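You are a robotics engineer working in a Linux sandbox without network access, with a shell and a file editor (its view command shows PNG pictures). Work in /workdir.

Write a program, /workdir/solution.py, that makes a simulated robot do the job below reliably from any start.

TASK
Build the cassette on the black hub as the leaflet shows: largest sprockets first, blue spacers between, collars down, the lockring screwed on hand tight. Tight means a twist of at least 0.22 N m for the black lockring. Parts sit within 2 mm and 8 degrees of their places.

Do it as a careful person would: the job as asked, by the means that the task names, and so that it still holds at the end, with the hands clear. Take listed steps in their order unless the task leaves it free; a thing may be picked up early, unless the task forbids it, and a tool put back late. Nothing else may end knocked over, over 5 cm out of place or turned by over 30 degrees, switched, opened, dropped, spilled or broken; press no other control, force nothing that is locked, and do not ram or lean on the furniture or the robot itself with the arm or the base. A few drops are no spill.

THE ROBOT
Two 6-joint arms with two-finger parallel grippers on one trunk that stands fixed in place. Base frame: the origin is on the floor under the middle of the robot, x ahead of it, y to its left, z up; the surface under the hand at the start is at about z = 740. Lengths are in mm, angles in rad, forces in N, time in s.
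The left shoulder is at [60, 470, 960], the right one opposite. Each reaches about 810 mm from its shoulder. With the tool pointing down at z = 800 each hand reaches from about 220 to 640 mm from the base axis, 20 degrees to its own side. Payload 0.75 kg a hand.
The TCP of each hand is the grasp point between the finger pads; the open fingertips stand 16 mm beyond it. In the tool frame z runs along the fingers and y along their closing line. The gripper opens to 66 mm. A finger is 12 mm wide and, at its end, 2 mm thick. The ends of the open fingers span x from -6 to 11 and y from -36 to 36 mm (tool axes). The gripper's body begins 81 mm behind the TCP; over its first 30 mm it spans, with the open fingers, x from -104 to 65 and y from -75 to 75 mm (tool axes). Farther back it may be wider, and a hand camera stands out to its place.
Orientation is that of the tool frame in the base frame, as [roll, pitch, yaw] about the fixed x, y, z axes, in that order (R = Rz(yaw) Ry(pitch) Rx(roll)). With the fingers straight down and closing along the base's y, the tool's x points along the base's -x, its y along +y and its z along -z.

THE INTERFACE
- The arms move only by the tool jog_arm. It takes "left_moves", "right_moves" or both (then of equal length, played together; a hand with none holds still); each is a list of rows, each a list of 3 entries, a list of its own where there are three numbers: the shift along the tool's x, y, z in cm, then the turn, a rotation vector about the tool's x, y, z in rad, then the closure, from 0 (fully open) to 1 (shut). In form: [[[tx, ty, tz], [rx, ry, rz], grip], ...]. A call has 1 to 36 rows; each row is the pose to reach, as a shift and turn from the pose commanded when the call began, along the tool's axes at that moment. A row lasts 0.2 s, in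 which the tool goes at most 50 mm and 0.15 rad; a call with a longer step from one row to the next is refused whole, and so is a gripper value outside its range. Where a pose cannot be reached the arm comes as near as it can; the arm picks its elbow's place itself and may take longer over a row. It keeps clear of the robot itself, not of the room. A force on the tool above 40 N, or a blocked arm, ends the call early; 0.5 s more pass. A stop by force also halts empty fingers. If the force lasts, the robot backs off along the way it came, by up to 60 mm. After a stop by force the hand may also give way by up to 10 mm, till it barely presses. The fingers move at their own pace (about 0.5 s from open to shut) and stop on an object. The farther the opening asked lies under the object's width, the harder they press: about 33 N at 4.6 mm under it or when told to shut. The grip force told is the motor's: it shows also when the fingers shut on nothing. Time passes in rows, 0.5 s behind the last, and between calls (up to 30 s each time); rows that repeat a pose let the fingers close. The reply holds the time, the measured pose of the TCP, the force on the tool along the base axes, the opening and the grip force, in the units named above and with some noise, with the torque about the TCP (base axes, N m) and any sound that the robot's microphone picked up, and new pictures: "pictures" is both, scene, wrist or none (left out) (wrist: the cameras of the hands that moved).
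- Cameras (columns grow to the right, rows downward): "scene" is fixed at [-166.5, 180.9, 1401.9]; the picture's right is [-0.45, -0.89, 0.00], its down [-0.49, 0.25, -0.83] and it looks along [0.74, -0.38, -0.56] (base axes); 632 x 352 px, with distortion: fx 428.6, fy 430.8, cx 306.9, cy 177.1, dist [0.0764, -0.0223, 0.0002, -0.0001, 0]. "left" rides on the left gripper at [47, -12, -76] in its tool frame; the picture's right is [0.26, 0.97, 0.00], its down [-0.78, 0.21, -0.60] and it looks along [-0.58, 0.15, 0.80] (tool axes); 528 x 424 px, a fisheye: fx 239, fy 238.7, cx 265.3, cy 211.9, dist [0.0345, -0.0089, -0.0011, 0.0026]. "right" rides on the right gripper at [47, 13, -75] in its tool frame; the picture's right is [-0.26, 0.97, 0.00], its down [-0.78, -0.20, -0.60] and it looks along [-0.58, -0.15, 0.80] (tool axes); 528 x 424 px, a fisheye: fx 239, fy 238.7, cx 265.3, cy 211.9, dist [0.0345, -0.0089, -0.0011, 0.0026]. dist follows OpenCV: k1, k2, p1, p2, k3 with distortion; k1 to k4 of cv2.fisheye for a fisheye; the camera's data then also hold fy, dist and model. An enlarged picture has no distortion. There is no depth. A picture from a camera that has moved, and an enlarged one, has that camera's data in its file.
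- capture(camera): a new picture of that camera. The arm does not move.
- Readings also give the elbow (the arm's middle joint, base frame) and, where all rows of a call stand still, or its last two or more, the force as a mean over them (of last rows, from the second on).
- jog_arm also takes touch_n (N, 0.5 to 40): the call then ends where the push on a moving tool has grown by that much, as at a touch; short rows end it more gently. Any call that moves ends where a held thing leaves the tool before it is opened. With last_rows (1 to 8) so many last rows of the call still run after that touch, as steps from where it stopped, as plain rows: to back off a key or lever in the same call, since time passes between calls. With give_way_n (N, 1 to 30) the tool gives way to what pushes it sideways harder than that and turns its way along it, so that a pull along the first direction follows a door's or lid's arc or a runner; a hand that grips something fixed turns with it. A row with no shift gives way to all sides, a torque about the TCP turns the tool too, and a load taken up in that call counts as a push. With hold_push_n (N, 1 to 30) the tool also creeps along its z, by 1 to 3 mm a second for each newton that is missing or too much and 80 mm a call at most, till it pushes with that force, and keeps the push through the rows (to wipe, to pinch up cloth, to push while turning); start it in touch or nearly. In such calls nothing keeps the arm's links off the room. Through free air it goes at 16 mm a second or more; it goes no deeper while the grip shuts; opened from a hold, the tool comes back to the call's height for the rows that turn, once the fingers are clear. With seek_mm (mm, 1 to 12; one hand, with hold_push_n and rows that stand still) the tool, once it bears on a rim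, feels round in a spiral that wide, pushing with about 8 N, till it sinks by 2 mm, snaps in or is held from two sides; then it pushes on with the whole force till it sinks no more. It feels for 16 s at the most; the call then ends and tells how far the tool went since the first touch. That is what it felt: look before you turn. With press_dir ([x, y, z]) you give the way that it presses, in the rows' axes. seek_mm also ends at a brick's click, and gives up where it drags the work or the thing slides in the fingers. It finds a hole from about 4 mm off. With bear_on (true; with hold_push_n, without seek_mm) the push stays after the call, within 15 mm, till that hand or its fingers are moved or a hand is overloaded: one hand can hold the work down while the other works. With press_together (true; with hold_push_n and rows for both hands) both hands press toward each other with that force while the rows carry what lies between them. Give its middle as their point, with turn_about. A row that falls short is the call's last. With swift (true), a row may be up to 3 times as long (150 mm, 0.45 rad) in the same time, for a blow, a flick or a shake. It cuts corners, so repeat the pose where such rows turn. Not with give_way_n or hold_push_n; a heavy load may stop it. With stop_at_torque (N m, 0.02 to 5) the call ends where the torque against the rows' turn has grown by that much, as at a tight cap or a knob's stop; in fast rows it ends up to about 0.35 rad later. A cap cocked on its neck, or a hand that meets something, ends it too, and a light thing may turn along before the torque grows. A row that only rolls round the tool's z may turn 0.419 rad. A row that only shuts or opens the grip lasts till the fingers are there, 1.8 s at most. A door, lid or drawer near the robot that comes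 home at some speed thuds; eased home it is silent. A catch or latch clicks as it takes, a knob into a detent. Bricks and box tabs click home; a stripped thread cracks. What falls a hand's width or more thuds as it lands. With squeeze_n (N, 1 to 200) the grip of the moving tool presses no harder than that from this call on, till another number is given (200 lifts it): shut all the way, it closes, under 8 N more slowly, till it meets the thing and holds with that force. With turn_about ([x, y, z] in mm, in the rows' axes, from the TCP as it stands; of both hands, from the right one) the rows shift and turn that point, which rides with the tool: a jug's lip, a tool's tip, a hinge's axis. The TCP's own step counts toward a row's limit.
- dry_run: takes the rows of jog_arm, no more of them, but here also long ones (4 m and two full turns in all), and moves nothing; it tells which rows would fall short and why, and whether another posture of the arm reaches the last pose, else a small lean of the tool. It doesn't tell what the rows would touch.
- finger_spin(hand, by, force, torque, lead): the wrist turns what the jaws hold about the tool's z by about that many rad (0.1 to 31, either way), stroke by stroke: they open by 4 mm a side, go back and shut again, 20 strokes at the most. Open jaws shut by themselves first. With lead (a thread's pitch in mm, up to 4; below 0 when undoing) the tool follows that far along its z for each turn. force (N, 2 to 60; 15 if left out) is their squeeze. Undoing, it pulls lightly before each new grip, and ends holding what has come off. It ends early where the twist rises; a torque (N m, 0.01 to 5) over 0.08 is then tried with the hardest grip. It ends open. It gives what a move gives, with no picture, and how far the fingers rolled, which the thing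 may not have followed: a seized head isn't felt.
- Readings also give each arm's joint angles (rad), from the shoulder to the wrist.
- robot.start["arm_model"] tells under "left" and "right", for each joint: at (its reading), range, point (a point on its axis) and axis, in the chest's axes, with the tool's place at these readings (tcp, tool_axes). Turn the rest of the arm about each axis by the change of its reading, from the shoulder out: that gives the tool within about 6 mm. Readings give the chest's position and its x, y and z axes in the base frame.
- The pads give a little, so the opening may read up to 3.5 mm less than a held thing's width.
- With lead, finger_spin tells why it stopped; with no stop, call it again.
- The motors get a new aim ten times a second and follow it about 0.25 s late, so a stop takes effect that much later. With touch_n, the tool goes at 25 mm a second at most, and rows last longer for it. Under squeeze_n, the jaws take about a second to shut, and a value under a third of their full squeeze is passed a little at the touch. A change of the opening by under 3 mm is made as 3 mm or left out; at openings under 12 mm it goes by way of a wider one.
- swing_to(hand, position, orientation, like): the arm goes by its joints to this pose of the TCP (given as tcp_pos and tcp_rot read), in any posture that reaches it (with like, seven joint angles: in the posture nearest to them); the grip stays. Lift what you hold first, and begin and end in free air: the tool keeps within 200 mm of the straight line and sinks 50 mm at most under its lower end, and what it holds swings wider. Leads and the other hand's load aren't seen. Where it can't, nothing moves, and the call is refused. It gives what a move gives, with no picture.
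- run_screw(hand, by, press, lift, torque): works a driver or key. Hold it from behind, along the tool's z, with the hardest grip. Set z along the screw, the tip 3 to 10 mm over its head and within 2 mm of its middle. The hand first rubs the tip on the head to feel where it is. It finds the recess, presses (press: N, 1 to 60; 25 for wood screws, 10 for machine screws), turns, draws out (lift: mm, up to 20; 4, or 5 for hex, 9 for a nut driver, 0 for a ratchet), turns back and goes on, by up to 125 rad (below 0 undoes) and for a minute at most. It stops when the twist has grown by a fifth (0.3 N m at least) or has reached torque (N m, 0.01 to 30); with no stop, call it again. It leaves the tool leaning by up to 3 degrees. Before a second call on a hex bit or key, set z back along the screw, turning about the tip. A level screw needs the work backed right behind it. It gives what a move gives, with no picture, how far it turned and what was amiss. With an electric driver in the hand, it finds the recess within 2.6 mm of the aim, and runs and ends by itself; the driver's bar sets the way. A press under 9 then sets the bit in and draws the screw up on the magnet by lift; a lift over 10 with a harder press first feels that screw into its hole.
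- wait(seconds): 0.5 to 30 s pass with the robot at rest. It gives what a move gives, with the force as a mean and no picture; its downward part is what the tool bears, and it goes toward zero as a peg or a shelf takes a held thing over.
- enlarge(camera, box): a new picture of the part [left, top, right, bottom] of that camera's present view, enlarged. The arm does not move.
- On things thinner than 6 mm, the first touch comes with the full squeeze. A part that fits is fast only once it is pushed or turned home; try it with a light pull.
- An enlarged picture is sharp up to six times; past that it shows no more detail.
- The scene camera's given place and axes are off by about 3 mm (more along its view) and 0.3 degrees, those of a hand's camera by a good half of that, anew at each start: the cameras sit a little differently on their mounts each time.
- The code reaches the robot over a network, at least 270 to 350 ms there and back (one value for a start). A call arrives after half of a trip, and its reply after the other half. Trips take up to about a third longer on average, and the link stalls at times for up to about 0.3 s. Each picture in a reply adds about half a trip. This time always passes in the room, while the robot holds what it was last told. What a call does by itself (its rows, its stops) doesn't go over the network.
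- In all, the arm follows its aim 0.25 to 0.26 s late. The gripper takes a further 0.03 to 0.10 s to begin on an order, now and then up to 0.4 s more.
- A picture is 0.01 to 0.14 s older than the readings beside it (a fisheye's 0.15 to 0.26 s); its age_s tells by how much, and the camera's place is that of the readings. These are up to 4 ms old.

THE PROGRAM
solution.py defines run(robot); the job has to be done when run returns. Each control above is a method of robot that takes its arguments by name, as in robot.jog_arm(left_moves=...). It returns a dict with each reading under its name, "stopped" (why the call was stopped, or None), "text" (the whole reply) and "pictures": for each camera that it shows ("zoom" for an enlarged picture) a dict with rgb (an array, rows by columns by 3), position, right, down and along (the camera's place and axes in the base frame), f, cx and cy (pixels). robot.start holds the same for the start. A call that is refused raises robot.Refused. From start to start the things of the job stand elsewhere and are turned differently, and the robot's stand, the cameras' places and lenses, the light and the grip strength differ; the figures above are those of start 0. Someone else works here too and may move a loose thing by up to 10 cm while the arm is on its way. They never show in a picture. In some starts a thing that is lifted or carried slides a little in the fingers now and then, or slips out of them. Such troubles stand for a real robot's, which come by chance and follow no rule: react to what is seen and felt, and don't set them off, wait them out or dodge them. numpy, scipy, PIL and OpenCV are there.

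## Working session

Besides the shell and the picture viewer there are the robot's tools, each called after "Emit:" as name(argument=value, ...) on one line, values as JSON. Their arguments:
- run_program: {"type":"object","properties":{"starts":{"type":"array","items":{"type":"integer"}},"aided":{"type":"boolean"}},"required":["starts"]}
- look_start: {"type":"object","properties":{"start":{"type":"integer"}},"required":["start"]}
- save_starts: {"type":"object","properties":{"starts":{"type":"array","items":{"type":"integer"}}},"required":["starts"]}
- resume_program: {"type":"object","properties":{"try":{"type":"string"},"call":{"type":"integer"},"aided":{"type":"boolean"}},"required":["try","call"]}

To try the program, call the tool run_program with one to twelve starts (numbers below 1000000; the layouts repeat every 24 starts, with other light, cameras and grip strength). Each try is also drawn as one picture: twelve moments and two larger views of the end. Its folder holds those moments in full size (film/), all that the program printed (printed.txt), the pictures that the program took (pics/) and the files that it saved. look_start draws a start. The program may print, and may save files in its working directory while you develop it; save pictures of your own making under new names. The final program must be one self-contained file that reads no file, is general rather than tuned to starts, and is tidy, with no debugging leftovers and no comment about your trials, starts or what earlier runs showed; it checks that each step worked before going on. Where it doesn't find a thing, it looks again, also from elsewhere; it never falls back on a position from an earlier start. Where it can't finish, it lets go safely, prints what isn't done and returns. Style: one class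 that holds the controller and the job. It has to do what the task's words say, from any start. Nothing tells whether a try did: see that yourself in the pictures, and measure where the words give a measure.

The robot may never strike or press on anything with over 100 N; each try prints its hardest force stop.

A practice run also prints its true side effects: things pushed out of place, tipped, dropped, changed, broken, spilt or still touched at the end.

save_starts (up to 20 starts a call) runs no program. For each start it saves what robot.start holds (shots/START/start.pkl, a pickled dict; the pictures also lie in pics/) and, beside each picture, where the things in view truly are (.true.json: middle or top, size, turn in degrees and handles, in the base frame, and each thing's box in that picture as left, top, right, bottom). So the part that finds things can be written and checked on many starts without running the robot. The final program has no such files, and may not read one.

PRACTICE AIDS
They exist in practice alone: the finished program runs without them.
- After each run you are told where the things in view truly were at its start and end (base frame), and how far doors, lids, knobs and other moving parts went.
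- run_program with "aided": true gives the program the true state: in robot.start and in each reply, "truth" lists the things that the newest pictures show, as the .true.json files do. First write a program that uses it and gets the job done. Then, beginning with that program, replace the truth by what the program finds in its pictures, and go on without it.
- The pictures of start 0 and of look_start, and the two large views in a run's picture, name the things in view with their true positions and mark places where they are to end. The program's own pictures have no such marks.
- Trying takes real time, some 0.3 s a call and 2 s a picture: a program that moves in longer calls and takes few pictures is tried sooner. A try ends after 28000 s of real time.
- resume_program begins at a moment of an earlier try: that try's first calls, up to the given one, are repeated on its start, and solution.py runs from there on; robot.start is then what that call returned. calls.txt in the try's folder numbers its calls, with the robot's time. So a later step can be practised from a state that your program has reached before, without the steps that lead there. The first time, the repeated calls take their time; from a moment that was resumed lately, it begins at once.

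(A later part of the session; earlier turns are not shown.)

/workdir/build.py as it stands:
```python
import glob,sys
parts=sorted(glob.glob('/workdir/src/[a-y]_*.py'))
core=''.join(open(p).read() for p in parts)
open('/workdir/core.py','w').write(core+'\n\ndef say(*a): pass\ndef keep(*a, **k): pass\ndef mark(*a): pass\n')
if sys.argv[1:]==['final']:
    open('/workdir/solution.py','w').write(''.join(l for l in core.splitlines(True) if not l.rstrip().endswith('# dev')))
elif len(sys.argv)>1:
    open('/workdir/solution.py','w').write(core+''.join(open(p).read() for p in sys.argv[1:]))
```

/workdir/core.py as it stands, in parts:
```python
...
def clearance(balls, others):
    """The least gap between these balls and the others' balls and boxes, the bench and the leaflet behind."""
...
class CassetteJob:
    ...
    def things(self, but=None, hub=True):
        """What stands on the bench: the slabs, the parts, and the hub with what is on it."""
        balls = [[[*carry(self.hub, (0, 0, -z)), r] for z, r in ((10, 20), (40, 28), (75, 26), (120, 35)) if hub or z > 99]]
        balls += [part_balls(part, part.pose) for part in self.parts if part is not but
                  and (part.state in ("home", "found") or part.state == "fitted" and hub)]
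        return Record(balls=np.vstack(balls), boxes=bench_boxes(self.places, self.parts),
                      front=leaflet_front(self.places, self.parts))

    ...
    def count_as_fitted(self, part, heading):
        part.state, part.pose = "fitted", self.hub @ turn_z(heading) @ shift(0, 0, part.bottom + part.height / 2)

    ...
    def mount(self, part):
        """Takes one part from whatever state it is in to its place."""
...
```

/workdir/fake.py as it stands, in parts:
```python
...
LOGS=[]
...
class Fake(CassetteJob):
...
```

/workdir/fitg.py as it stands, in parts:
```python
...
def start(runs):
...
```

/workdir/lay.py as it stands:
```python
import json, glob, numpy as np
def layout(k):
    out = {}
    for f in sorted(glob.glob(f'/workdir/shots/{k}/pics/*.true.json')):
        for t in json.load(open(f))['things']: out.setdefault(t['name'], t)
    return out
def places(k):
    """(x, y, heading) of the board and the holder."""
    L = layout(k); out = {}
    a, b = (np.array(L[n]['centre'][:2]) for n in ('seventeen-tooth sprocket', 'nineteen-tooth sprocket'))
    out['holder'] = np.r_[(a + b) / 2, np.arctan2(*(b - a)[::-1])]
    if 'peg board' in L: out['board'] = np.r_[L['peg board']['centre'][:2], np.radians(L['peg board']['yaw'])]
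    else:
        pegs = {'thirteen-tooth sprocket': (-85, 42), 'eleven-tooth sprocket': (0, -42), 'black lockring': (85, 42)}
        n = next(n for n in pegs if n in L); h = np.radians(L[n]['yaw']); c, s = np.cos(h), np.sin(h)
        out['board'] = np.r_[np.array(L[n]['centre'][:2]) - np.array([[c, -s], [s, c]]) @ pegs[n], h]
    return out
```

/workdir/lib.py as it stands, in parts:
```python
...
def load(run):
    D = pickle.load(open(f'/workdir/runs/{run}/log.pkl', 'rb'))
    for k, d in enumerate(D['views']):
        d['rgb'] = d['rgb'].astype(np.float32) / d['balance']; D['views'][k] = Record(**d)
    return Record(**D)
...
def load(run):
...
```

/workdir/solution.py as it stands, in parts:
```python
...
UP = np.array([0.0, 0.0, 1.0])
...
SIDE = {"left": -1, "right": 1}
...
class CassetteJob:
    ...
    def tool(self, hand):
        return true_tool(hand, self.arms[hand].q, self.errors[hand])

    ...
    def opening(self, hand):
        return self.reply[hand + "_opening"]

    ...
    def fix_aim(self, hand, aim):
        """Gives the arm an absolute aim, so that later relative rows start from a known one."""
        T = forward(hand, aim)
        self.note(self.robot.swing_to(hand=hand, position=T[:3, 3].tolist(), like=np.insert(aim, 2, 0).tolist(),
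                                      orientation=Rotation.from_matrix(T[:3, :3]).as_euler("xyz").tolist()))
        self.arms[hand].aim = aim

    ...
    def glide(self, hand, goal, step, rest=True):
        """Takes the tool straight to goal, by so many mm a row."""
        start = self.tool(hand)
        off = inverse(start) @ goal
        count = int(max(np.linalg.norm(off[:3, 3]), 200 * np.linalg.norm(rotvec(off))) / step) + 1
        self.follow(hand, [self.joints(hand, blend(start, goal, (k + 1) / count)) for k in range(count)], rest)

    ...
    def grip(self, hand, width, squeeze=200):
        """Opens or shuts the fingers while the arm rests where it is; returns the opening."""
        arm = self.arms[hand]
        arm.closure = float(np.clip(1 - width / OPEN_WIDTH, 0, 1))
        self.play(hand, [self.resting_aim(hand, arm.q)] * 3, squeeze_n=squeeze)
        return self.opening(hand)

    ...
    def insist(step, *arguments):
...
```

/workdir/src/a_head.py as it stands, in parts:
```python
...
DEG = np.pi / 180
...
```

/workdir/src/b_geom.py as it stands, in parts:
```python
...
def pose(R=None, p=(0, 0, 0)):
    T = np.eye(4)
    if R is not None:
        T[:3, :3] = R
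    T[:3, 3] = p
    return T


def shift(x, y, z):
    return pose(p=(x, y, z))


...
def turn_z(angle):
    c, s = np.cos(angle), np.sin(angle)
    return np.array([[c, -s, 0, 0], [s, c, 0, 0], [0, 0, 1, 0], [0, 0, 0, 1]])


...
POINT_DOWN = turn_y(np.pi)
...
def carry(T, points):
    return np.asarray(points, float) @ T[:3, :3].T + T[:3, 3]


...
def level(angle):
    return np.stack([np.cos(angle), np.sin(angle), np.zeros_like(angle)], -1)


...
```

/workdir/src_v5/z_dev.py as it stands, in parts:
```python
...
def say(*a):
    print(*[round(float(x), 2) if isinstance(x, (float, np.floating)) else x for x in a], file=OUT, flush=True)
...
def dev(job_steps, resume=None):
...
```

```bash
cd /workdir && cat > fake2.py <<'E'
from fake import *
import re
rng=np.random.default_rng(int(sys.argv[1]))
for n in range(int(sys.argv[2])):
    k=int(rng.integers(24)); j=Fake(k); i=int(rng.integers(11)); p=j.parts[i]
    for e in j.parts[:i]: j.count_as_fitted(e,0)
    while True:
        c=p.pose[:2,3]*0.5+np.array([510,-105])*0.5+rng.normal(0,90,2)
        flip=rng.random()<0.5; ok=False
        for z in (740,750):
            T=shift(*c,z+p.height/2)@turn_z(rng.uniform(0,6.3))@(POINT_DOWN if flip else np.eye(4))
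            th=j.things(p); th.front=700
            pts=np.c_[carry(T,np.vstack([r*level(np.arange(24)*15*DEG) for r in(p.radius,p.radius/2)]))[:,:2],np.full(48,z+0.5),np.zeros(48)]
            if 0.4<clearance(pts,th)<0.6 and c[0]>250 and c[0]+p.radius<690: ok=True; break
        if ok: break
    p.state,p.pose='found',T; LOGS.clear(); t0=time.time(); err=''
    try: j.mount(p)
    except Exception as e: err='FAIL '+repr(e)
    print(k,p.name[:10],T[:3,3].round(),'flip' if flip else 'up',err,'|'.join(re.sub(r'\[.*','',l.strip()) for l in LOGS if any(w in l for w in('grasp','lacks','meeting'))),'cpu',round(time.time()-t0),flush=True)
E
(python3 fake2.py 1 30 > v/f1.txt 2>&1 &) ; python3 fake2.py 2 30 > v/f2.txt 2>&1; sleep 30; cat v/f1.txt v/f2.txt | cut -c1-250
```

```text
11 third spac [ 422. -191.  741.] up  grasp right rim True 2.5 0.5 0.69 0.74 0.4 cpu 1
20 13-tooth s [ 561. -200.  752.] flip  grasp right rim False 2.5 0.5 0.32 None 0.02|meeting left face False 1.0 0.89 None 0.2 |meeting right rim True 1.0 0.95 0.77 1.01 |route lacks left 1.08 4  cpu 6
1 second spa [ 625. -127.  741.] up  grasp right rim True 2.5 0.07 0.25 0.84 0.02|route lacks right 13.21 3  cpu 1
7 third spac [ 393. -308.  741.] up  grasp right rim True 2.5 0.5 0.8 0.74 0.43 cpu 1
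10 sprocket c [ 430. -173.  755.] flip FAIL InterruptedError('there is no room to grip the sprocket cluster')  cpu 1
21 21-tooth s [252.  66. 741.] flip  grasp right wall False 2.5 0.2 0.42 None 0.02|meeting left face True 1.0 0.7 0.35 0.44  cpu 10
1 21-tooth s [532.  17. 751.] up  grasp left wall False 0.0 0.12 0.33 None 0.0|meeting right face True 1.0 0.93 None 0.2 |meeting left face True 1.0 0.63 0.35 0.43  cpu 8
15 11-tooth s [ 355. -254.  752.] flip  grasp right rim False 2.5 0.3 0.78 None 0.02|meeting left face False 1.0 0.94 None 0.21 |meeting right rim True 1.0 0.83 0.77 0.99 |route lacks right 3.01 2  cpu 3
23 lockring [ 496. -199.  747.] up  grasp right rim True 0.0 0.5 0.43 0.91 0.25 cpu 1
3 19-tooth s [366.  25. 741.] flip  grasp right wall False 2.5 0.2 0.45 None 0.02|meeting left face True 1.0 0.93 0.35 0.45  cpu 9
21 19-tooth s [612.  -3. 741.] flip FAIL InterruptedError('there is no room to grip the 19-tooth sprocket')  cpu 0
10 lockring [ 489. -142.  757.] up  grasp right rim True 0.0 0.15 0.27 0.84 0.05 cpu 1
10 second spa [ 493. -221.  741.] flip  grasp right rim False 2.5 0.5 0.32 None 0.02|meeting left face False 1.0 0.88 None 0.19 |meeting right rim True 1.0 0.93 0.77 1.0  cpu 5
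23 third spac [ 466. -400.  751.] up  grasp right rim True 2.5 0.5 0.74 0.74 0.42 cpu 1
13 17-tooth s [621. 209. 741.] up  grasp left wall False 2.5 0.2 0.24 None 0.0|meeting right face True 1.0 0.96 None 0.21 |meeting left face True 1.0 0.62 0.34 0.43  cpu 10
8 13-tooth s [ 419. -212.  752.] up  grasp right rim True 0.0 1.0 0.75 0.75 0.87 cpu 1
17 first spac [ 495. -178.  751.] flip  grasp right rim False 2.5 0.25 0.35 None 0.01|meeting left face False 1.0 0.96 None 0.21 |meeting right rim True 1.0 0.95 0.77 1.01  cpu 4
17 21-tooth s [540. -23. 751.] up FAIL InterruptedError('there is no room to grip the 21-tooth sprocket')  cpu 0
3 sprocket c [422. -27. 755.] flip  grasp right wall False 0.0 0.4 0.58 None 0.05|meeting left face True 1.0 0.95 0.35 0.46  cpu 10
11 second spa [ 579. -137.  741.] up FAIL InterruptedError('there is no room to grip the second spacer')  cpu 0
0 15-tooth s [ 443. -103.  752.] flip  grasp right wall False 0.0 0.2 0.29 None 0.01|meeting left face True 1.0 0.68 0.33 0.41  cpu 9
15 first spac [386. -55. 741.] flip  grasp right rim False 2.5 0.5 0.65 None 0.03|meeting left face False 1.0 0.95 None 0.21 |meeting right rim True 1.0 0.96 0.77 1.01  cpu 3
19 lockring [ 422. -119.  747.] flip  grasp right rim False 2.5 0.15 0.38 None 0.01|route lacks right 0.51 3 |meeting left face False 1.0 0.92 None 0.2 |meeting right rim True 1.0 0.84 0.77 0.99  cpu 4
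20 21-tooth s [468. -31. 751.] flip  grasp right wall False 2.5 0.04 0.23 None 0.0|meeting left face True 1.0 0.85 0.35 0.45  cpu 10
19 17-tooth s [546. 140. 741.] flip  grasp left wall False 2.5 0.2 0.42 None 0.01|meeting right face True 1.0 0.96 None 0.21 |meeting left face True 1.0 0.62 0.34 0.43  cpu 9
7 third spac [ 342. -198.  741.] flip  grasp right rim False 2.5 0.5 0.83 None 0.04|meeting left face False 1.0 0.94 None 0.21 |meeting right rim True 1.0 0.88 0.77 0.99  cpu 3
13 sprocket c [336. -74. 745.] up  grasp right wall False 2.5 0.2 0.76 None 0.03|meeting left face True 1.0 0.84 0.35 0.45  cpu 10
7 lockring [ 582. -180.  747.] flip  grasp right rim False 2.5 0.15 0.19 None 0.0|meeting left face False 1.0 0.86 None 0.19 |route lacks right 1.71 3 |route lacks right 0.94 3 |meeting right rim True 1.0 0.97 0.77 1.01  cpu 7
17 19-tooth s [608. -50. 741.] flip FAIL InterruptedError('there is no room to grip the 19-tooth sprocket')  cpu 0
1 15-tooth s [554. -36. 752.] flip FAIL InterruptedError('there is no room to grip the 15-tooth sprocket')  cpu 0
20 21-tooth s [524. -28. 751.] flip FAIL InterruptedError('there is no room to grip the 21-tooth sprocket')  cpu 0
13 third spac [ 362. -413.  741.] flip  grasp right rim False 2.5 0.5 0.73 None 0.04|meeting left face False 1.0 0.95 None 0.21 |meeting right rim True 1.0 0.87 0.77 0.99 |route lacks right 0.97 3  cpu 3
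10 11-tooth s [ 514. -289.  742.] flip  grasp right rim False 2.5 0.5 0.7 None 0.04|meeting left face False 1.0 0.91 None 0.2 |meeting right rim True 1.0 0.92 0.77 1.0  cpu 3
10 17-tooth s [422. -76. 741.] up  grasp right wall False 2.5 0.2 0.38 None 0.02|meeting left face True 1.0 0.84 0.34 0.44  cpu 10
18 third spac [ 562. -379.  741.] flip  grasp right rim False 2.5 0.5 0.59 None 0.03|meeting left face False 1.0 0.95 None 0.21 |meeting right rim True 1.0 0.77 0.77 0.97  cpu 2
13 third spac [ 523. -148.  751.] flip  grasp right rim False 2.5 0.1 0.14 None 0.0|meeting left face False 1.0 0.92 None 0.2 |route lacks right 7.13 5 |meeting right rim True 1.0 0.75 0.77 0.95  cpu 4
2 13-tooth s [ 380. -200.  742.] up  grasp right rim True 2.5 0.5 0.79 0.76 0.44 cpu 1
6 19-tooth s [605. -57. 741.] flip FAIL InterruptedError('there is no room to grip the 19-tooth sprocket')  cpu 0
11 lockring [ 591. -265.  757.] flip  grasp right rim False 2.5 0.5 0.5 None 0.03|meeting left face False 1.0 0.92 None 0.2 |meeting right rim True 1.0 0.97 0.77 1.01  cpu 3
12 first spac [570. -54. 751.] flip FAIL InterruptedError('there is no room to grip the first spacer')  cpu 0
17 19-tooth s [396. -70. 751.] flip  grasp right wall False 0.0 0.4 0.73 None 0.06|meeting left face True 1.0 0.96 0.35 0.46  cpu 10
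18 19-tooth s [577. 176. 751.] up  grasp left wall False 2.5 0.2 0.41 None 0.01|meeting right face True 1.0 0.98 None 0.22 |meeting left face True 1.0 0.6 0.35 0.43  cpu 9
20 21-tooth s [562. -59. 751.] up FAIL InterruptedError('there is no room to grip the 21-tooth sprocket')  cpu 0
6 sprocket c [ 368. -143.  755.] flip  grasp right wall False 0.0 0.4 0.86 None 0.07|meeting left face True 1.0 0.95 0.35 0.46  cpu 10
12 first spac [ 341. -117.  741.] flip  grasp right rim False 2.5 0.5 0.77 None 0.04|meeting left face False 1.0 0.92 None 0.2 |meeting right rim True 1.0 0.96 0.77 1.01  cpu 2
12 17-tooth s [354. -25. 741.] up  grasp right wall False 2.5 0.2 0.64 None 0.03|meeting left face True 1.0 0.59 0.34 0.42  cpu 9
9 lockring [ 392. -155.  757.] up  grasp right rim True 0.0 1.0 0.8 0.77 0.9 cpu 0
13 lockring [ 373. -236.  747.] flip  grasp right rim False 2.5 0.5 0.83 None 0.04|meeting left face False 1.0 0.99 None 0.22 |meeting right rim True 1.0 0.74 0.77 0.95  cpu 4
4 sprocket c [ 348. -154.  755.] flip  grasp right wall False 0.0 0.4 0.88 None 0.07|meeting left face True 1.0 0.84 0.32 0.41  cpu 9
13 11-tooth s [ 473. -164.  752.] flip  grasp right rim False 0.0 0.2 0.42 None 0.01|meeting left face False 1.0 0.86 None 0.19 |meeting right rim True 1.0 0.77 0.77 0.98  cpu 6
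15 sprocket c [338.  23. 745.] flip  grasp right wall False 0.0 0.4 0.58 None 0.05|meeting left face True 1.0 0.91 0.35 0.46  cpu 10
7 second spa [ 634. -282.  741.] flip  grasp right rim False 2.5 0.5 0.31 None 0.02|meeting left face False 1.0 0.86 None 0.19 |meeting right rim True 1.0 0.72 0.77 0.92  cpu 6
5 third spac [ 488. -362.  741.] up  grasp right rim True 2.5 0.5 0.78 0.74 0.43 cpu 1
23 21-tooth s [440. -55. 751.] flip  grasp right wall False 0.0 0.12 0.54 None 0.01|meeting left face True 1.0 0.72 0.35 0.44  cpu 9
15 second spa [ 384. -256.  751.] up  grasp right rim True 2.5 0.5 0.85 0.74 0.43 cpu 1
7 21-tooth s [389.  80. 741.] flip  grasp left wall False 2.5 0.2 0.71 None 0.01|meeting right face True 1.0 0.99 None 0.22 |meeting left face True 1.0 0.9 0.35 0.45  cpu 9
1 sprocket c [617.  11. 745.] up FAIL InterruptedError('there is no room to grip the sprocket cluster')  cpu 0
23 19-tooth s [614. -93. 741.] up FAIL InterruptedError('there is no room to grip the 19-tooth sprocket')  cpu 0
6 lockring [ 594. -243.  757.] up  grasp right rim True 0.0 1.0 0.51 0.77 0.59 cpu 0
4 second spa [ 503. -166.  751.] up  grasp right rim True 0.0 0.2 0.3 0.84 0.07|route lacks right 0.05 4  cpu 2
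```

```bash
cd /workdir && cat > src/zz_probe.py <<'E'
def probe(job):
    rng=np.random.default_rng(int(job.robot.start['left_tcp_pos'][0]*10)+1)
    plan={p.name:rng.choice(['early','high']) for p in job.parts}
    lift,swing=job.lift,job.swing
    def drop(hand,how):
        part=job.arms[hand].load; del plan[part.name]; say('## drop',part.name,how,part.pose[:3,3])
        job.grip(hand,min(66,job.opening(hand)+20)); job.glide(hand,shift(0,0,25)@job.tool(hand),8); job.grip(hand,0)
    def lift2(hand,rise):
        part=job.arms[hand].load
        if part and plan.get(part.name)=='early':
            lift(hand,rng.uniform(30,60)); drop(hand,'early')
        lift(hand,rise)
    def swing2(hand,q):
        arm=job.arms[hand]
        if arm.load and plan.get(arm.load.name)=='high':
            swing(hand,arm.q+(q-arm.q)*rng.uniform(0.15,0.6)); drop(hand,'high')
        swing(hand,q)
    job.lift,job.swing=lift2,swing2
    for hand in SIDE: job.fix_aim(hand, job.arms[hand].q)
    job.insist(4,job.survey); job.insist(4,job.find_hub)
    for k,part in enumerate(job.parts):
        try: job.insist(5,job.mount,part)
        except RuntimeError as e:
            say('## GAVE UP',part.name,e,part.state)
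            job.insist(3,job.clear_hands)
            if part.state!='fitted':
                part.state='found'
                for later in job.parts[k+1:-1]: later.bottom-=part.height
    job.insist(3,job.clear_hands)
run=dev(probe)
E
python3 build.py src/z_dev.py src/zz_probe.py && python3 -c "import ast;ast.parse(open('solution.py').read())"
```

```text
(no output)
```

Emit:
run_program(starts=[9,3], aided=true)

```text
start 9: the program ran to its end; ended at 3076 s after 1579 calls; force stops 0; side effects: none; picture: runs/031_start9/film.png
truly, at the start (base frame, mm): sprocket cluster middle [476.0, 48.0, 812.0], turned 111.0 degrees; blue spacer middle [331.0, -116.0, 763.0], turned -76.0 degrees; twenty-one-tooth sprocket middle [445.0, 123.0, 794.0], turned 21.0 degrees; blue spacer middle [372.0, -281.0, 763.0], turned -76.0 degrees; nineteen-tooth sprocket middle [488.0, 11.0, 790.0], turned 21.0 degrees; blue spacer middle [433.0, -178.0, 763.0], turned -76.0 degrees; seventeen-tooth sprocket middle [431.0, 161.0, 786.0], turned 21.0 degrees; fifteen-tooth sprocket middle [461.0, 87.0, 782.0], turned -69.0 degrees; thirteen-tooth sprocket middle [412.0, -96.0, 764.0], turned -76.0 degrees; eleven-tooth sprocket middle [351.0, -199.0, 764.0], turned -76.0 degrees; black lockring middle [453.0, -261.0, 757.0], turned -76.0 degrees; sprocket holder middle [461.0, 86.0, 759.0], turned -69.0 degrees; peg board middle [392.0, -188.0, 752.0], turned -76.0 degrees; yellow scrap tray middle [620.0, 290.0, 755.0], turned -90.0 degrees
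truly, at the end (base frame, mm): sprocket cluster middle [510.0, -105.0, 868.0], turned -90.0 degrees; blue spacer middle [510.0, -105.0, 875.0], turned 130.0 degrees; twenty-one-tooth sprocket middle [510.0, -105.0, 877.0], turned -50.0 degrees; nineteen-tooth sprocket middle [449.0, -69.0, 761.0], turned 100.0 degrees; blue spacer middle [510.0, -105.0, 879.0], turned -134.0 degrees; seventeen-tooth sprocket middle [510.0, -105.0, 883.0], turned 150.0 degrees; fifteen-tooth sprocket middle [510.0, -105.0, 886.0], turned -170.0 degrees; thirteen-tooth sprocket middle [443.0, -85.0, 759.0], turned -62.0 degrees; eleven-tooth sprocket middle [510.0, -105.0, 891.0], turned -90.0 degrees; black lockring middle [510.0, -105.0, 899.0], turned -1.0 degrees; new ratchet ring middle [470.0, 550.0, 744.0], turned -90.0 degrees; peg board middle [393.0, -189.0, 752.0], turned -75.0 degrees; black freehub body middle [500.0, 615.0, 760.0], turned -90.0 degrees
Trouble: the sprocket cluster left the fingers
Trouble: the first spacer left the fingers
Trouble: the 21-tooth sprocket left the fingers
Trouble: the second spacer left the fingers
Trouble: the second spacer is not in its place
Trouble: the 19-tooth sprocket left the fingers
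Trouble: the 19-tooth sprocket left the fingers
Trouble: there is no room to grip the 19-tooth sprocket
Trouble: there is no room to grip the 19-tooth sprocket
Trouble: there is no room to grip the 19-tooth sprocket
Trouble: the third spacer left the fingers
Trouble: the 17-tooth sprocket left the fingers
Trouble: the fingers missed the 17-tooth sprocket
Trouble: the 15-tooth sprocket left the fingers
Trouble: the 13-tooth sprocket is not in its place
Trouble: the 13-tooth sprocket is not in its place
Trouble: the fingers missed the 13-tooth sprocket
Trouble: the 13-tooth sprocket is not in its place
Trouble: stopped in row 12 (right hand): the arm was blocked (forearm on something outside); the commanded pose is now the measured one
Trouble: the 11-tooth sprocket left the fingers
Trouble: the lockring left the fingers

start 3: the program ran to its end; ended at 3410 s after 1780 calls; force stops 1, the hardest at 40 N; side effects: none; picture: runs/031_start3/film.png
truly, at the start (base frame, mm): sprocket cluster middle [522.0, 44.0, 812.0], turned 95.0 degrees; blue spacer middle [434.0, -287.0, 763.0], turned -61.0 degrees; twenty-one-tooth sprocket middle [513.0, 124.0, 794.0], turned 5.0 degrees; blue spacer middle [517.0, -435.0, 763.0], turned -61.0 degrees; nineteen-tooth sprocket middle [523.0, 5.0, 790.0], turned 5.0 degrees; blue spacer middle [549.0, -320.0, 763.0], turned -61.0 degrees; seventeen-tooth sprocket middle [510.0, 164.0, 786.0], turned 5.0 degrees; fifteen-tooth sprocket middle [518.0, 85.0, 782.0], turned -85.0 degrees; thirteen-tooth sprocket middle [507.0, -246.0, 764.0], turned -61.0 degrees; eleven-tooth sprocket middle [475.0, -361.0, 764.0], turned -61.0 degrees; black lockring middle [590.0, -394.0, 757.0], turned -61.0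 degrees; sprocket holder middle [518.0, 85.0, 759.0], turned -85.0 degrees
truly, at the end (base frame, mm): sprocket cluster middle [510.0, -105.0, 868.0], turned -90.0 degrees; blue spacer middle [510.0, -105.0, 875.0], turned 39.0 degrees; twenty-one-tooth sprocket middle [510.0, -105.0, 877.0], turned -90.0 degrees; blue spacer middle [510.0, -105.0, 881.0], turned -178.0 degrees; nineteen-tooth sprocket middle [521.0, -44.0, 766.0], turned 111.0 degrees; blue spacer middle [510.0, -105.0, 879.0], turned -35.0 degrees; seventeen-tooth sprocket middle [510.0, -105.0, 883.0], turned 30.0 degrees; fifteen-tooth sprocket middle [510.0, -105.0, 886.0], turned -90.0 degrees; thirteen-tooth sprocket middle [510.0, -105.0, 891.0], turned -10.0 degrees; eleven-tooth sprocket middle [510.0, -105.0, 895.0], turned -90.0 degrees; black lockring middle [619.0, -302.0, 747.0], turned -67.0 degrees; peg board middle [510.0, -337.0, 752.0], turned -60.0 degrees
Trouble: the sprocket cluster left the fingers
Trouble: the first spacer left the fingers
Trouble: the 21-tooth sprocket left the fingers
Trouble: the 21-tooth sprocket left the fingers
Trouble: the second spacer left the fingers
Trouble: the 19-tooth sprocket left the fingers
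Trouble: the 19-tooth sprocket left the fingers
Trouble: there is no room to grip the 19-tooth sprocket
Trouble: there is no room to grip the 19-tooth sprocket
Trouble: there is no room to grip the 19-tooth sprocket
Trouble: the third spacer left the fingers
Trouble: the 17-tooth sprocket left the fingers
Trouble: the 15-tooth sprocket left the fingers
Trouble: stopped in row 10 (left hand): the force on the tool passed its limit at 40 N (the readings are from after the stop); the commanded pose is now the measured one
Trouble: the 13-tooth sprocket left the fingers
Trouble: the 11-tooth sprocket is not in its place
Trouble: the 11-tooth sprocket left the fingers
Trouble: the lockring left the fingers
Trouble: there is no room to grip the lockring
Trouble: there is no room to grip the lockring
Trouble: there is no room to grip the lockring
Trouble: there is no room to grip the lockring
```

```bash
cd /workdir; cat > dv.py <<'E'
import sys,re
lines=open(f'/workdir/runs/{sys.argv[1]}/dev.txt').read().split('\n')
skip=sys.argv[2].split(',') if len(sys.argv)>2 else ['settled','pressed','off ','held','lowered','spot','survey','brought']
n=0
for l in lines:
    s=l.strip()
    if s.startswith('spot'): n+=1
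    if s.startswith('spot') and float(s.split()[-1])>0.28 or not any(s.startswith(k) or s.startswith('## '+k) for k in skip):
        print((f'({n}) ' if n else '')+re.sub(r' +',' ',l)[:200]); n=0
E
python3 dv.py 031_start9
```

```text
hub [ 510.46 -101.94 897.53] [-0.15 0.03 0.53] [ 0. 0. -0.01] 0.75
 grasp left face True 0.0 1.0 0.4 0.35 0.38
 close [ 0.13 -0.57 0.55] [ 1.21 0.77 119.6 ] 0.61
 take left face True 0.0 1.0 0.38 0.35
 gripped 10.0 32.6 [ 1.72 0.63 -1.2 ] [2.1, -2.1, 0.0]
## drop sprocket cluster early [474.66 49.5 850.82]
TROUBLE the sprocket cluster left the fingers
(1)  spot [474.01 48.25 745. ] [476.65 49.9 811.72] [ 0.36 -0.93 -0.02] 0.55
 confirm [476.79 51.16 811.25] [ 0.36 -0.93 -0.02] 0.6
 grasp left face True 0.0 1.0 0.39 0.35 0.38
 close [0.86 0.33 0.96] [-0.2 0.12 -0.48] 0.62
 take left face True 0.0 1.0 0.39 0.35
 gripped 10.0 33.0 [-0.98 -0.5 0.15] [-1.2, 4.2, 0.3]
 wide 0.49
 seat [ 0.09 -0.28 0.28] [-0.06 -0.06 -0.03] 0.51 hub [-0.09 -0.24 -0.12] 0.65
## done sprocket cluster call 102 t 246.5 real 229
 grasp right rim True 0.0 1.0 0.83 0.75 0.87
 close [ 0.09 -0.63 0.08] [-0.11 0.05 0. ] 0.66
 take right rim True 0.0 1.0 0.83 0.75
 gripped 40.5 33.4 [ 0.35 -0.19 -0.64] [3.9, 4.2, 0.1]
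## drop first spacer high [365.81 -98.28 838.67]
TROUBLE the first spacer left the fingers
(1)  spot [365.53 -99.16 745. ] [369.89 -98.51 760.2 ] [-0.44 -0.05 0.9 ] 0.62
 confirm [369.61 -97.93 763.13] [-0.46 -0.07 0.88] 0.49
 grasp right rim True 0.0 1.0 0.73 0.75 0.84
 close [ 0.6 0.78 -2.11] [ 1.21 -1.56 0. ] 0.47
 take right rim True 0.0 1.0 0.74 0.75
 gripped 40.8 32.8 [ 0.36 0.6 -0.75] [2.2, 1.4, -0.1]
 seat [-0.51 0.62 2.16] [1.21 1. 0. ] 0.37 hub [-0.62 0.2 -0.26] 0.73
## done first spacer call 159 t 350.4 real 327
 grasp left face True 0.0 1.0 0.72 0.35 0.4
 close [-0.73 -2.63 0.36] [-0.11 -0.13 2.28] 0.63
 take left face True 0.0 1.0 0.74 0.35
 gripped 0.8 32.9 [ 0.94 0.17 -0.69] [-2.9, 3.5, 0.3]
## drop 21-tooth sprocket high [477.12 141.15 847.59]
TROUBLE the 21-tooth sprocket left the fingers
(9)  spot [545.84 211.76 745. ] [551.19 198.12 756. ] [-0.21 -0.28 0.94] 0.7
 confirm [551.3 198.71 755.78] [-0.21 -0.28 0.94] 0.71
 grasp left wall False 0.0 0.4 0.57 None 0.02
 close [ 0.9 0.67 -0.03] [-0.04 -0.32 0. ] 0.65
 take left wall False 0.0 0.4 0.57 None
 gripped 27.0 33.0 [ 0.22 -0.2 -0.81] [-6.5, 5.1, 0.8]
 meeting right face True 1.0 0.91 None 0.2 [ 50.33 29.5 76.26 29.92 50.76 -63.43]
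 close [-0.99 1.67 0.09] [ 0.37 -0.33 119.14] 0.71
 take right face True 0.0 1.0 0.91 None
 gripped 0.8 33.2 [ 0.12 0.4 -0.32] [0.0, 2.0, 0.7]
 meeting left face True 1.0 0.83 0.35 0.45 [36.29 27.67 89.26 60.19 69.29 37.28]
 close [-1.05 -0.1 1.36] [ -0.01 -0.34 -119.79] 0.69
 take left face True 0.0 1.0 0.81 0.35
 gripped 0.8 32.9 [-0.02 -0.19 -0.68] [1.1, 1.3, 1.2]
 wide 0.57
 seat [0.34 0.22 0.17] [-0.02 -0.19 0.32] 0.38 hub [ 0.1 -0.49 -0.14] 0.69
## done 21-tooth sprocket call 266 t 578.1 real 558
 grasp right rim True 0.0 1.0 0.69 0.75 0.79
 close [-0.09 0.52 -0. ] [-0.04 0.04 -0. ] 0.65
 take right rim True 0.0 1.0 0.68 0.75
 gripped 40.5 32.9 [ 1.04 0.09 -0.03] [1.0, 0.1, -1.2]
## drop second spacer high [ 417.75 -186.33 804.22]
TROUBLE the second spacer left the fingers
(1)  spot [ 417.18 -187.97 745. ] [ 419.52 -185.4 764.36] [-0.42 -0.3 0.86] 0.46
 confirm [ 420.2 -184.32 761.35] [-0.35 -0.26 0.9 ] 0.5
 grasp right rim True 2.5 0.5 0.39 0.72 0.22
 close [-7.56 6.82 -3.64] [-1.81 0.57 0. ] 0.1
 close [-6.59 11.7 0.84] [-0.36 2.4 0. ] 0.11
TROUBLE the second spacer is not in its place
(3)  spot [ 420.2 -254.32 745. ] [ 396.71 -231.42 750.29] [-0.23 -0.02 0.97] 0.84
 confirm [ 397.15 -231.05 751.21] [0.02 0. 1. ] 0.53
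 grasp right rim True 2.5 0.5 0.8 0.72 0.42
 close [-0.15 -0.06 -0.34] [-0.46 1.14 0. ] 0.64
 take right rim True 2.5 0.5 0.76 0.72
 gripped 40.5 32.8 [-1.2 -0.84 -2.57] [1.0, 1.0, 1.2]
 seat [-0.39 0.93 1.89] [ 1.35 -0.56 -0. ] 0.31 hub [-0.44 0.28 -0.22] 0.69
## done second spacer call 347 t 717.0 real 685
 grasp right face True 0.0 1.0 0.52 None 0.1
 close [ 0.38 0.39 -0.69] [-0.32 0.11 2.38] 0.57
 take right face True 0.0 1.0 0.52 None
 gripped 0.5 32.5 [ 0.45 -0.37 -0.41] [1.8, 3.8, -0.4]
 meeting left face True 1.0 0.61 0.35 0.43 [ 34.56 26.59 112.99 100.55 65.85 -67.24]
## drop 19-tooth sprocket high [454.39 -42.89 974.22]
call 363 heard thud
TROUBLE the 19-tooth sprocket left the fingers
(1)  spot [453.02 -43.41 745. ] [438.62 -81.33 761.17] [0.25 0.07 0.96] 0.54
 confirm [438.86 -81.32 761.69] [0.26 0.07 0.96] 0.68
 grasp left wall False 2.5 0.04 0.27 None 0.0
 close [ 0.19 -2.08 -0.39] [ 0.01 -0.09 0.14] 0.68
 take left wall False 2.5 0.04 0.27 None
 gripped 20.0 32.9 [-1.26 0.59 -1.24] [-5.1, 5.4, 0.3]
call 393 jog_arm t 818.0 STOP stopped in row 5 (left hand): the held thing left the tool; the commanded pose is now the measured one [] [460.1, -60.7, 785.1] [301.2, -420.3, 1080.6]
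TROUBLE the 19-tooth sprocket left the fingers
(1)  spot [440.15 -79.51 745. ] [441.43 -89.29 760.54] [0.25 0.06 0.97] 0.53
 confirm [439.88 -90.17 761.47] [0.26 0.07 0.96] 0.65
TROUBLE there is no room to grip the 19-tooth sprocket
(1)  spot [439.88 -90.17 745. ] [440.65 -90.29 761.07] [0.25 0.07 0.97] 0.54
 confirm [440.01 -90.37 761.02] [0.26 0.07 0.96] 0.65
TROUBLE there is no room to grip the 19-tooth sprocket
(1)  spot [440.01 -90.37 745. ] [440.69 -89.92 760.84] [0.25 0.07 0.97] 0.55
 confirm [439.96 -90.28 761.22] [0.26 0.07 0.96] 0.64
TROUBLE there is no room to grip the 19-tooth sprocket
## GAVE UP 19-tooth sprocket there is no room to grip the 19-tooth sprocket lost
 grasp right rim True 0.0 1.0 0.88 0.75 0.88
 close [ 0.55 3.45 -0.22] [-0.09 0.05 0. ] 0.66
 take right rim True 0.0 1.0 0.88 0.75
 gripped 40.8 33.3 [ 0.48 0.73 -0.09] [0.7, 0.0, 0.1]
## drop third spacer high [ 398.51 -262.71 816.53]
TROUBLE the third spacer left the fingers
(1)  spot [ 397.11 -264.47 745. ] [ 393.78 -264.78 759.81] [0.33 0.22 0.92] 0.48
 confirm [ 394.59 -264.32 759.64] [0.32 0.22 0.92] 0.59
 grasp right rim True 0.0 1.0 0.82 0.75 0.87
 close [ 0.64 0.38 -0.07] [ 0.34 -0.03 -0. ] 0.66
 take right rim True 0.0 1.0 0.82 0.75
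 gripped 40.5 33.2 [ 0.41 0.35 -0.59] [-0.8, -0.5, -0.7]
 seat [ 0.13 -0.05 1.12] [-0.12 -1.84 -0. ] 0.46 hub [-0.48 0.34 -0.27] 0.68
## done third spacer call 465 t 973.2 real 912
 grasp left face True 0.0 1.0 0.84 0.35 0.4
 close [-1.16 -0.27 0.55] [-0.15 -0.15 1.99] 0.57
 take left face True 0.0 1.0 0.86 0.35
 gripped 0.5 32.3 [ 0.18 -0.01 -1.32] [-1.6, 0.8, 0.1]
## drop 17-tooth sprocket high [486.37 179.53 855.63]
TROUBLE the 17-tooth sprocket left the fingers
(4)  spot [485.24 250.8 745. ] [461.64 249.5 741.06] [-0. 0. 1.] 0.76
 confirm [461.42 250.26 741.23] [-0. 0. 1.] 0.67
 grasp left wall False 2.5 0.2 0.74 None 0.01
 close [-0.08 -1.2 -0.32] [-0.15 0.4 -0. ] 0.62
 take left wall False 2.5 0.2 0.75 None
 gripped 0.0 25.1 [-2.31 -2.06 -5.19] [0.7, -0.2, 0.7]
TROUBLE the fingers missed the 17-tooth sprocket
 grasp left wall False 2.5 0.2 0.72 None 0.01
 close [ 2.27 1.03 -0.09] [ 0.08 -0.36 0.65] 0.62
 take left wall False 2.5 0.2 0.71 None
 gripped 18.1 33.8 [-2.08 -0.58 -2.78] [-3.3, 0.1, 0.6]
 meeting right face True 1.0 0.98 0.18 0.22 [ 77.96 28.41 102.84 -95.08 45.68 -98.15]
 close [1.72 0.03 2.29] [ 0.16 0.86 -0.73] 0.62
 take right face True 0.0 1.0 0.99 0.18
 gripped 0.5 32.8 [ 0.63 -0.16 0.64] [-0.6, 1.3, -0.1]
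 meeting left face True 1.0 0.89 0.35 0.45 [ 43.39 33.63 126.54 142.85 82.1 138.99]
 close [ 0.13 0.91 -0.27] [-0.3 0.09 0.27] 0.65
 take left face True 0.0 1.0 0.89 0.35
 gripped 0.5 32.5 [-0.43 0.09 -0.3 ] [1.0, -3.0, 0.9]
 wide 0.6
 seat [ 0.27 -0.23 -0.01] [-0.19 -0.01 0.18] 0.47 hub [-0.13 -0.25 0.02] 0.71
## done 17-tooth sprocket call 594 t 1254.0 real 1165
 grasp left face True 0.0 1.0 0.53 0.35 0.38
 close [-1.04 3.56 -0.62] [-0.11 -0.34 -2.47] 0.57
 take left face True 0.0 1.0 0.52 0.35
 gripped 0.5 32.1 [ 0.15 0.48 -0.36] [1.3, -1.0, 0.8]
## drop 15-tooth sprocket high [557. 133.35 882.16]
call 606 heard thud
TROUBLE the 15-tooth sprocket left the fingers
(7)  spot [485.53 204.26 745. ] [470.36 229.55 747.12] [-0.02 -0.18 -0.98] 0.71
 confirm [468.47 229.73 754.18] [-0.06 -0.12 -0.99] 0.24
(24)  spot [490. 240. 745.] [470.55 229.69 746.69] [-0.02 -0.19 -0.98] 0.67
 confirm [470.06 229.39 747.93] [-0.02 -0.18 -0.98] 0.64
 grasp left wall False 0.0 0.4 0.73 None 0.03
 close [-0.01 -0.91 0.22] [-0.04 0.23 -0.06] 0.69
 take left wall False 0.0 0.4 0.73 None
 gripped 14.0 33.3 [ 0.3 -0.32 -0.47] [-0.4, 0.3, 0.4]
 meeting right face True 1.0 0.94 0.32 0.21 [ 59.11 27.95 75.1 10.55 58.68 146.74]
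 close [ 0.4 -0.17 -0.06] [-0.88 -0.3 3.64] 0.6
 take right face True 0.0 1.0 0.94 0.32
 gripped 1.1 32.9 [ 0.5 -0.14 -0.03] [-1.2, 0.6, 0.3]
 meeting left face True 1.0 0.83 0.34 0.44 [46.04 34.55 62.45 26.34 84.61 52.94]
 close [-0.94 1.34 -0.07] [ -0.34 0.41 120.62] 0.68
 take left face True 0.0 1.0 0.8 0.34
 gripped 0.8 32.8 [-1.21 0.06 -0.56] [-0.3, -2.7, -0.7]
 wide 0.53
 wide 0.38
 seat [ 0.11 -0.29 0.11] [-0.28 0.08 0.25] 0.36 hub [ 0.09 -0.27 -0.19] 0.72
## done 15-tooth sprocket call 717 t 1517.7 real 1452
 grasp right rim True 0.0 1.0 0.32 0.71 0.36
 route lacks right 2.99 5 [28.16 4.37]
 close [-1.57 -0.64 7.08] [-0.03 -0.06 1.17] 0.13
 close [ 8.25 0.86 -3.19] [ 0.05 0.02 83.57] 0.1
slab board [-2.75 0.16 0.02]
 grasp right rim True 0.0 0.5 0.47 0.83 0.27
 route lacks right 2.38 3 [211.56 17.27]
 close [-1.37 3.1 8.04] [0.04 0.02 0.39] 0.13
 close [4.94 4.56 3.68] [ 0. -0.01 53.85] 0.11
TROUBLE the 13-tooth sprocket is not in its place
(1)  spot [411.6 -92.05 745. ] [417.05 -92. 765.05] [ 0.1 -0.02 1. ] 0.36
 confirm [412.29 -90.75 760.32] [0.21 0.02 0.98] 0.35
 grasp left rim True 0.0 0.15 0.29 None 0.01
 close [-3.35 2.93 8.71] [ 0.76 -0.79 -138.35] 0.14
 close [-12.6 3.52 10.84] [-0.56 -1.03 90.24] 0.14
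TROUBLE the 13-tooth sprocket is not in its place
(1)  spot [412.29 -90.75 745. ] [415.01 -92.79 764.13] [0.29 0.04 0.96] 0.42
 confirm [414.63 -93.79 764.74] [0.27 0.07 0.96] 0.51
 grasp right rim True 2.5 0.07 0.62 0.74 0.05
 close [-0.22 -1.1 0.74] [ 0.77 0.59 55.55] 0.43
 take right rim True 2.5 0.07 0.69 0.74
 gripped 0.0 25.9 [ 2.22 2.16 -3.75] [-3.3, 2.7, 2.8]
TROUBLE the fingers missed the 13-tooth sprocket
 grasp right rim True 2.5 0.07 0.69 0.74 0.02
 close [-5.97 -2.58 -1.56] [-0.24 0.34 7.87] 0.09
 close [14.75 4.22 5.59] [-0.63 0.09 15.41] 0.11
TROUBLE the 13-tooth sprocket is not in its place
(549) call 1388 jog_arm t 2706.6 STOP stopped in row 12 (right hand): the arm was blocked (forearm on something outside); the commanded pose is now the measured one [] [300.3, 419.9, 1077.5] [314.1, -569.5,
TROUBLE stopped in row 12 (right hand): the arm was blocked (forearm on something outside); the commanded pose is now the measured one
## GAVE UP 13-tooth sprocket stopped in row 12 (right hand): the arm was blocked (forearm on something outside); the commanded pose is now the measured one lost
 grasp right rim True 0.0 1.0 0.89 0.75 0.88
 close [0.48 0.17 0.15] [-0.18 0.07 -0.04] 0.65
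 take right rim True 0.0 1.0 0.89 0.75
 gripped 46.2 33.3 [-0.49 0.08 -0.52] [2.9, 3.2, 0.0]
## drop 11-tooth sprocket high [ 380.67 -179.78 823.45]
TROUBLE the 11-tooth sprocket left the fingers
(1)  spot [ 380.28 -180.84 745. ] [ 379.25 -180.67 759.11] [0.33 0.16 0.93] 0.6
 confirm [ 379.31 -180.57 759.44] [0.33 0.16 0.93] 0.66
 grasp right rim True 0.0 0.2 0.75 0.83 0.17
 close [-0.56 0.41 0.56] [0.17 0.19 0.16] 0.7
 take right rim True 0.0 0.2 0.74 0.83
 gripped 46.2 32.9 [-0.65 0.06 0.07] [1.6, 3.6, 0.0]
 wide 0.58
 seat [-0.11 0.17 0.31] [0.06 0.09 0.35] 0.56 hub [-0.52 0.41 -0.24] 0.66
## done 11-tooth sprocket call 1445 t 2810.9 real 3059
 grasp right rim True 0.0 1.0 0.82 0.75 0.87
 close [-0.03 0.97 -0.45] [ 0.07 -0.03 -0. ] 0.57
 take right rim True 0.0 1.0 0.82 0.75
 gripped 37.5 32.8 [-0.26 1.07 -0.45] [2.7, 0.8, 0.5]
## drop lockring early [ 456.64 -256.64 800.83]
TROUBLE the lockring left the fingers
(1)  spot [ 455.93 -256.13 745. ] [ 456.84 -256.24 757.56] [ 0.02 -0. 1. ] 0.73
 confirm [ 456.83 -255.58 755.42] [0. 0. 1.] 0.72
 grasp right rim True 0.0 1.0 0.81 0.75 0.87
 close [ 0.02 -0.05 0.93] [-0.09 -0.32 0. ] 0.54
 take right rim True 0.0 1.0 0.82 0.75
 gripped 37.5 33.0 [0.67 0.22 0.38] [2.6, 2.0, -0.1]
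 ring [-0.38 -0.17 4.01] [ 0. -0. 1.] 0.7
 stroke 0 False [0. 0.08] -0.6 17.7
 stroke 1 False [0. 0.] -0.6 19.2
 stroke 2 False [ 0. -0.] 1.6 19.9
 ring [-0.47 -0.21 3.19] [ 0. -0. 1.] 0.65
 stroke 3 False [0. 0.08] 1.9 19.9
 stroke 4 False [ 0. -0.04] 0.4 19.8
 stroke 5 False [0. 0.01] 0.1 19.0
 ring [-0.53 -0.47 2.1 ] [ 0.01 -0. 1. ] 0.69
 stroke 6 False [0. 0.04] -0.6 19.0
 stroke 7 False [ 0. -0.02] 1.0 18.3
 stroke 8 False [0. 0.07] 0.5 17.7
 ring [-0.36 -0.23 1.27] [ 0. -0. 1.] 0.63
 stroke 9 False [0. 0.32] -0.1 19.9
 ring [-0.36 -0.25 1.15] [ 0. -0. 1.] 0.7
 stroke 10 True [0. 0.39 0.31 0.17 0.3 0.39 0.33 0.18 0.31 0.45] 1.5 32.4
 ring [-0.48 -0.27 1.28] [ 0. -0. 1.] 0.5
## done lockring call 1578 t 3070.9 real 3284
## end call 1579 t 3076.3 real 3287
```

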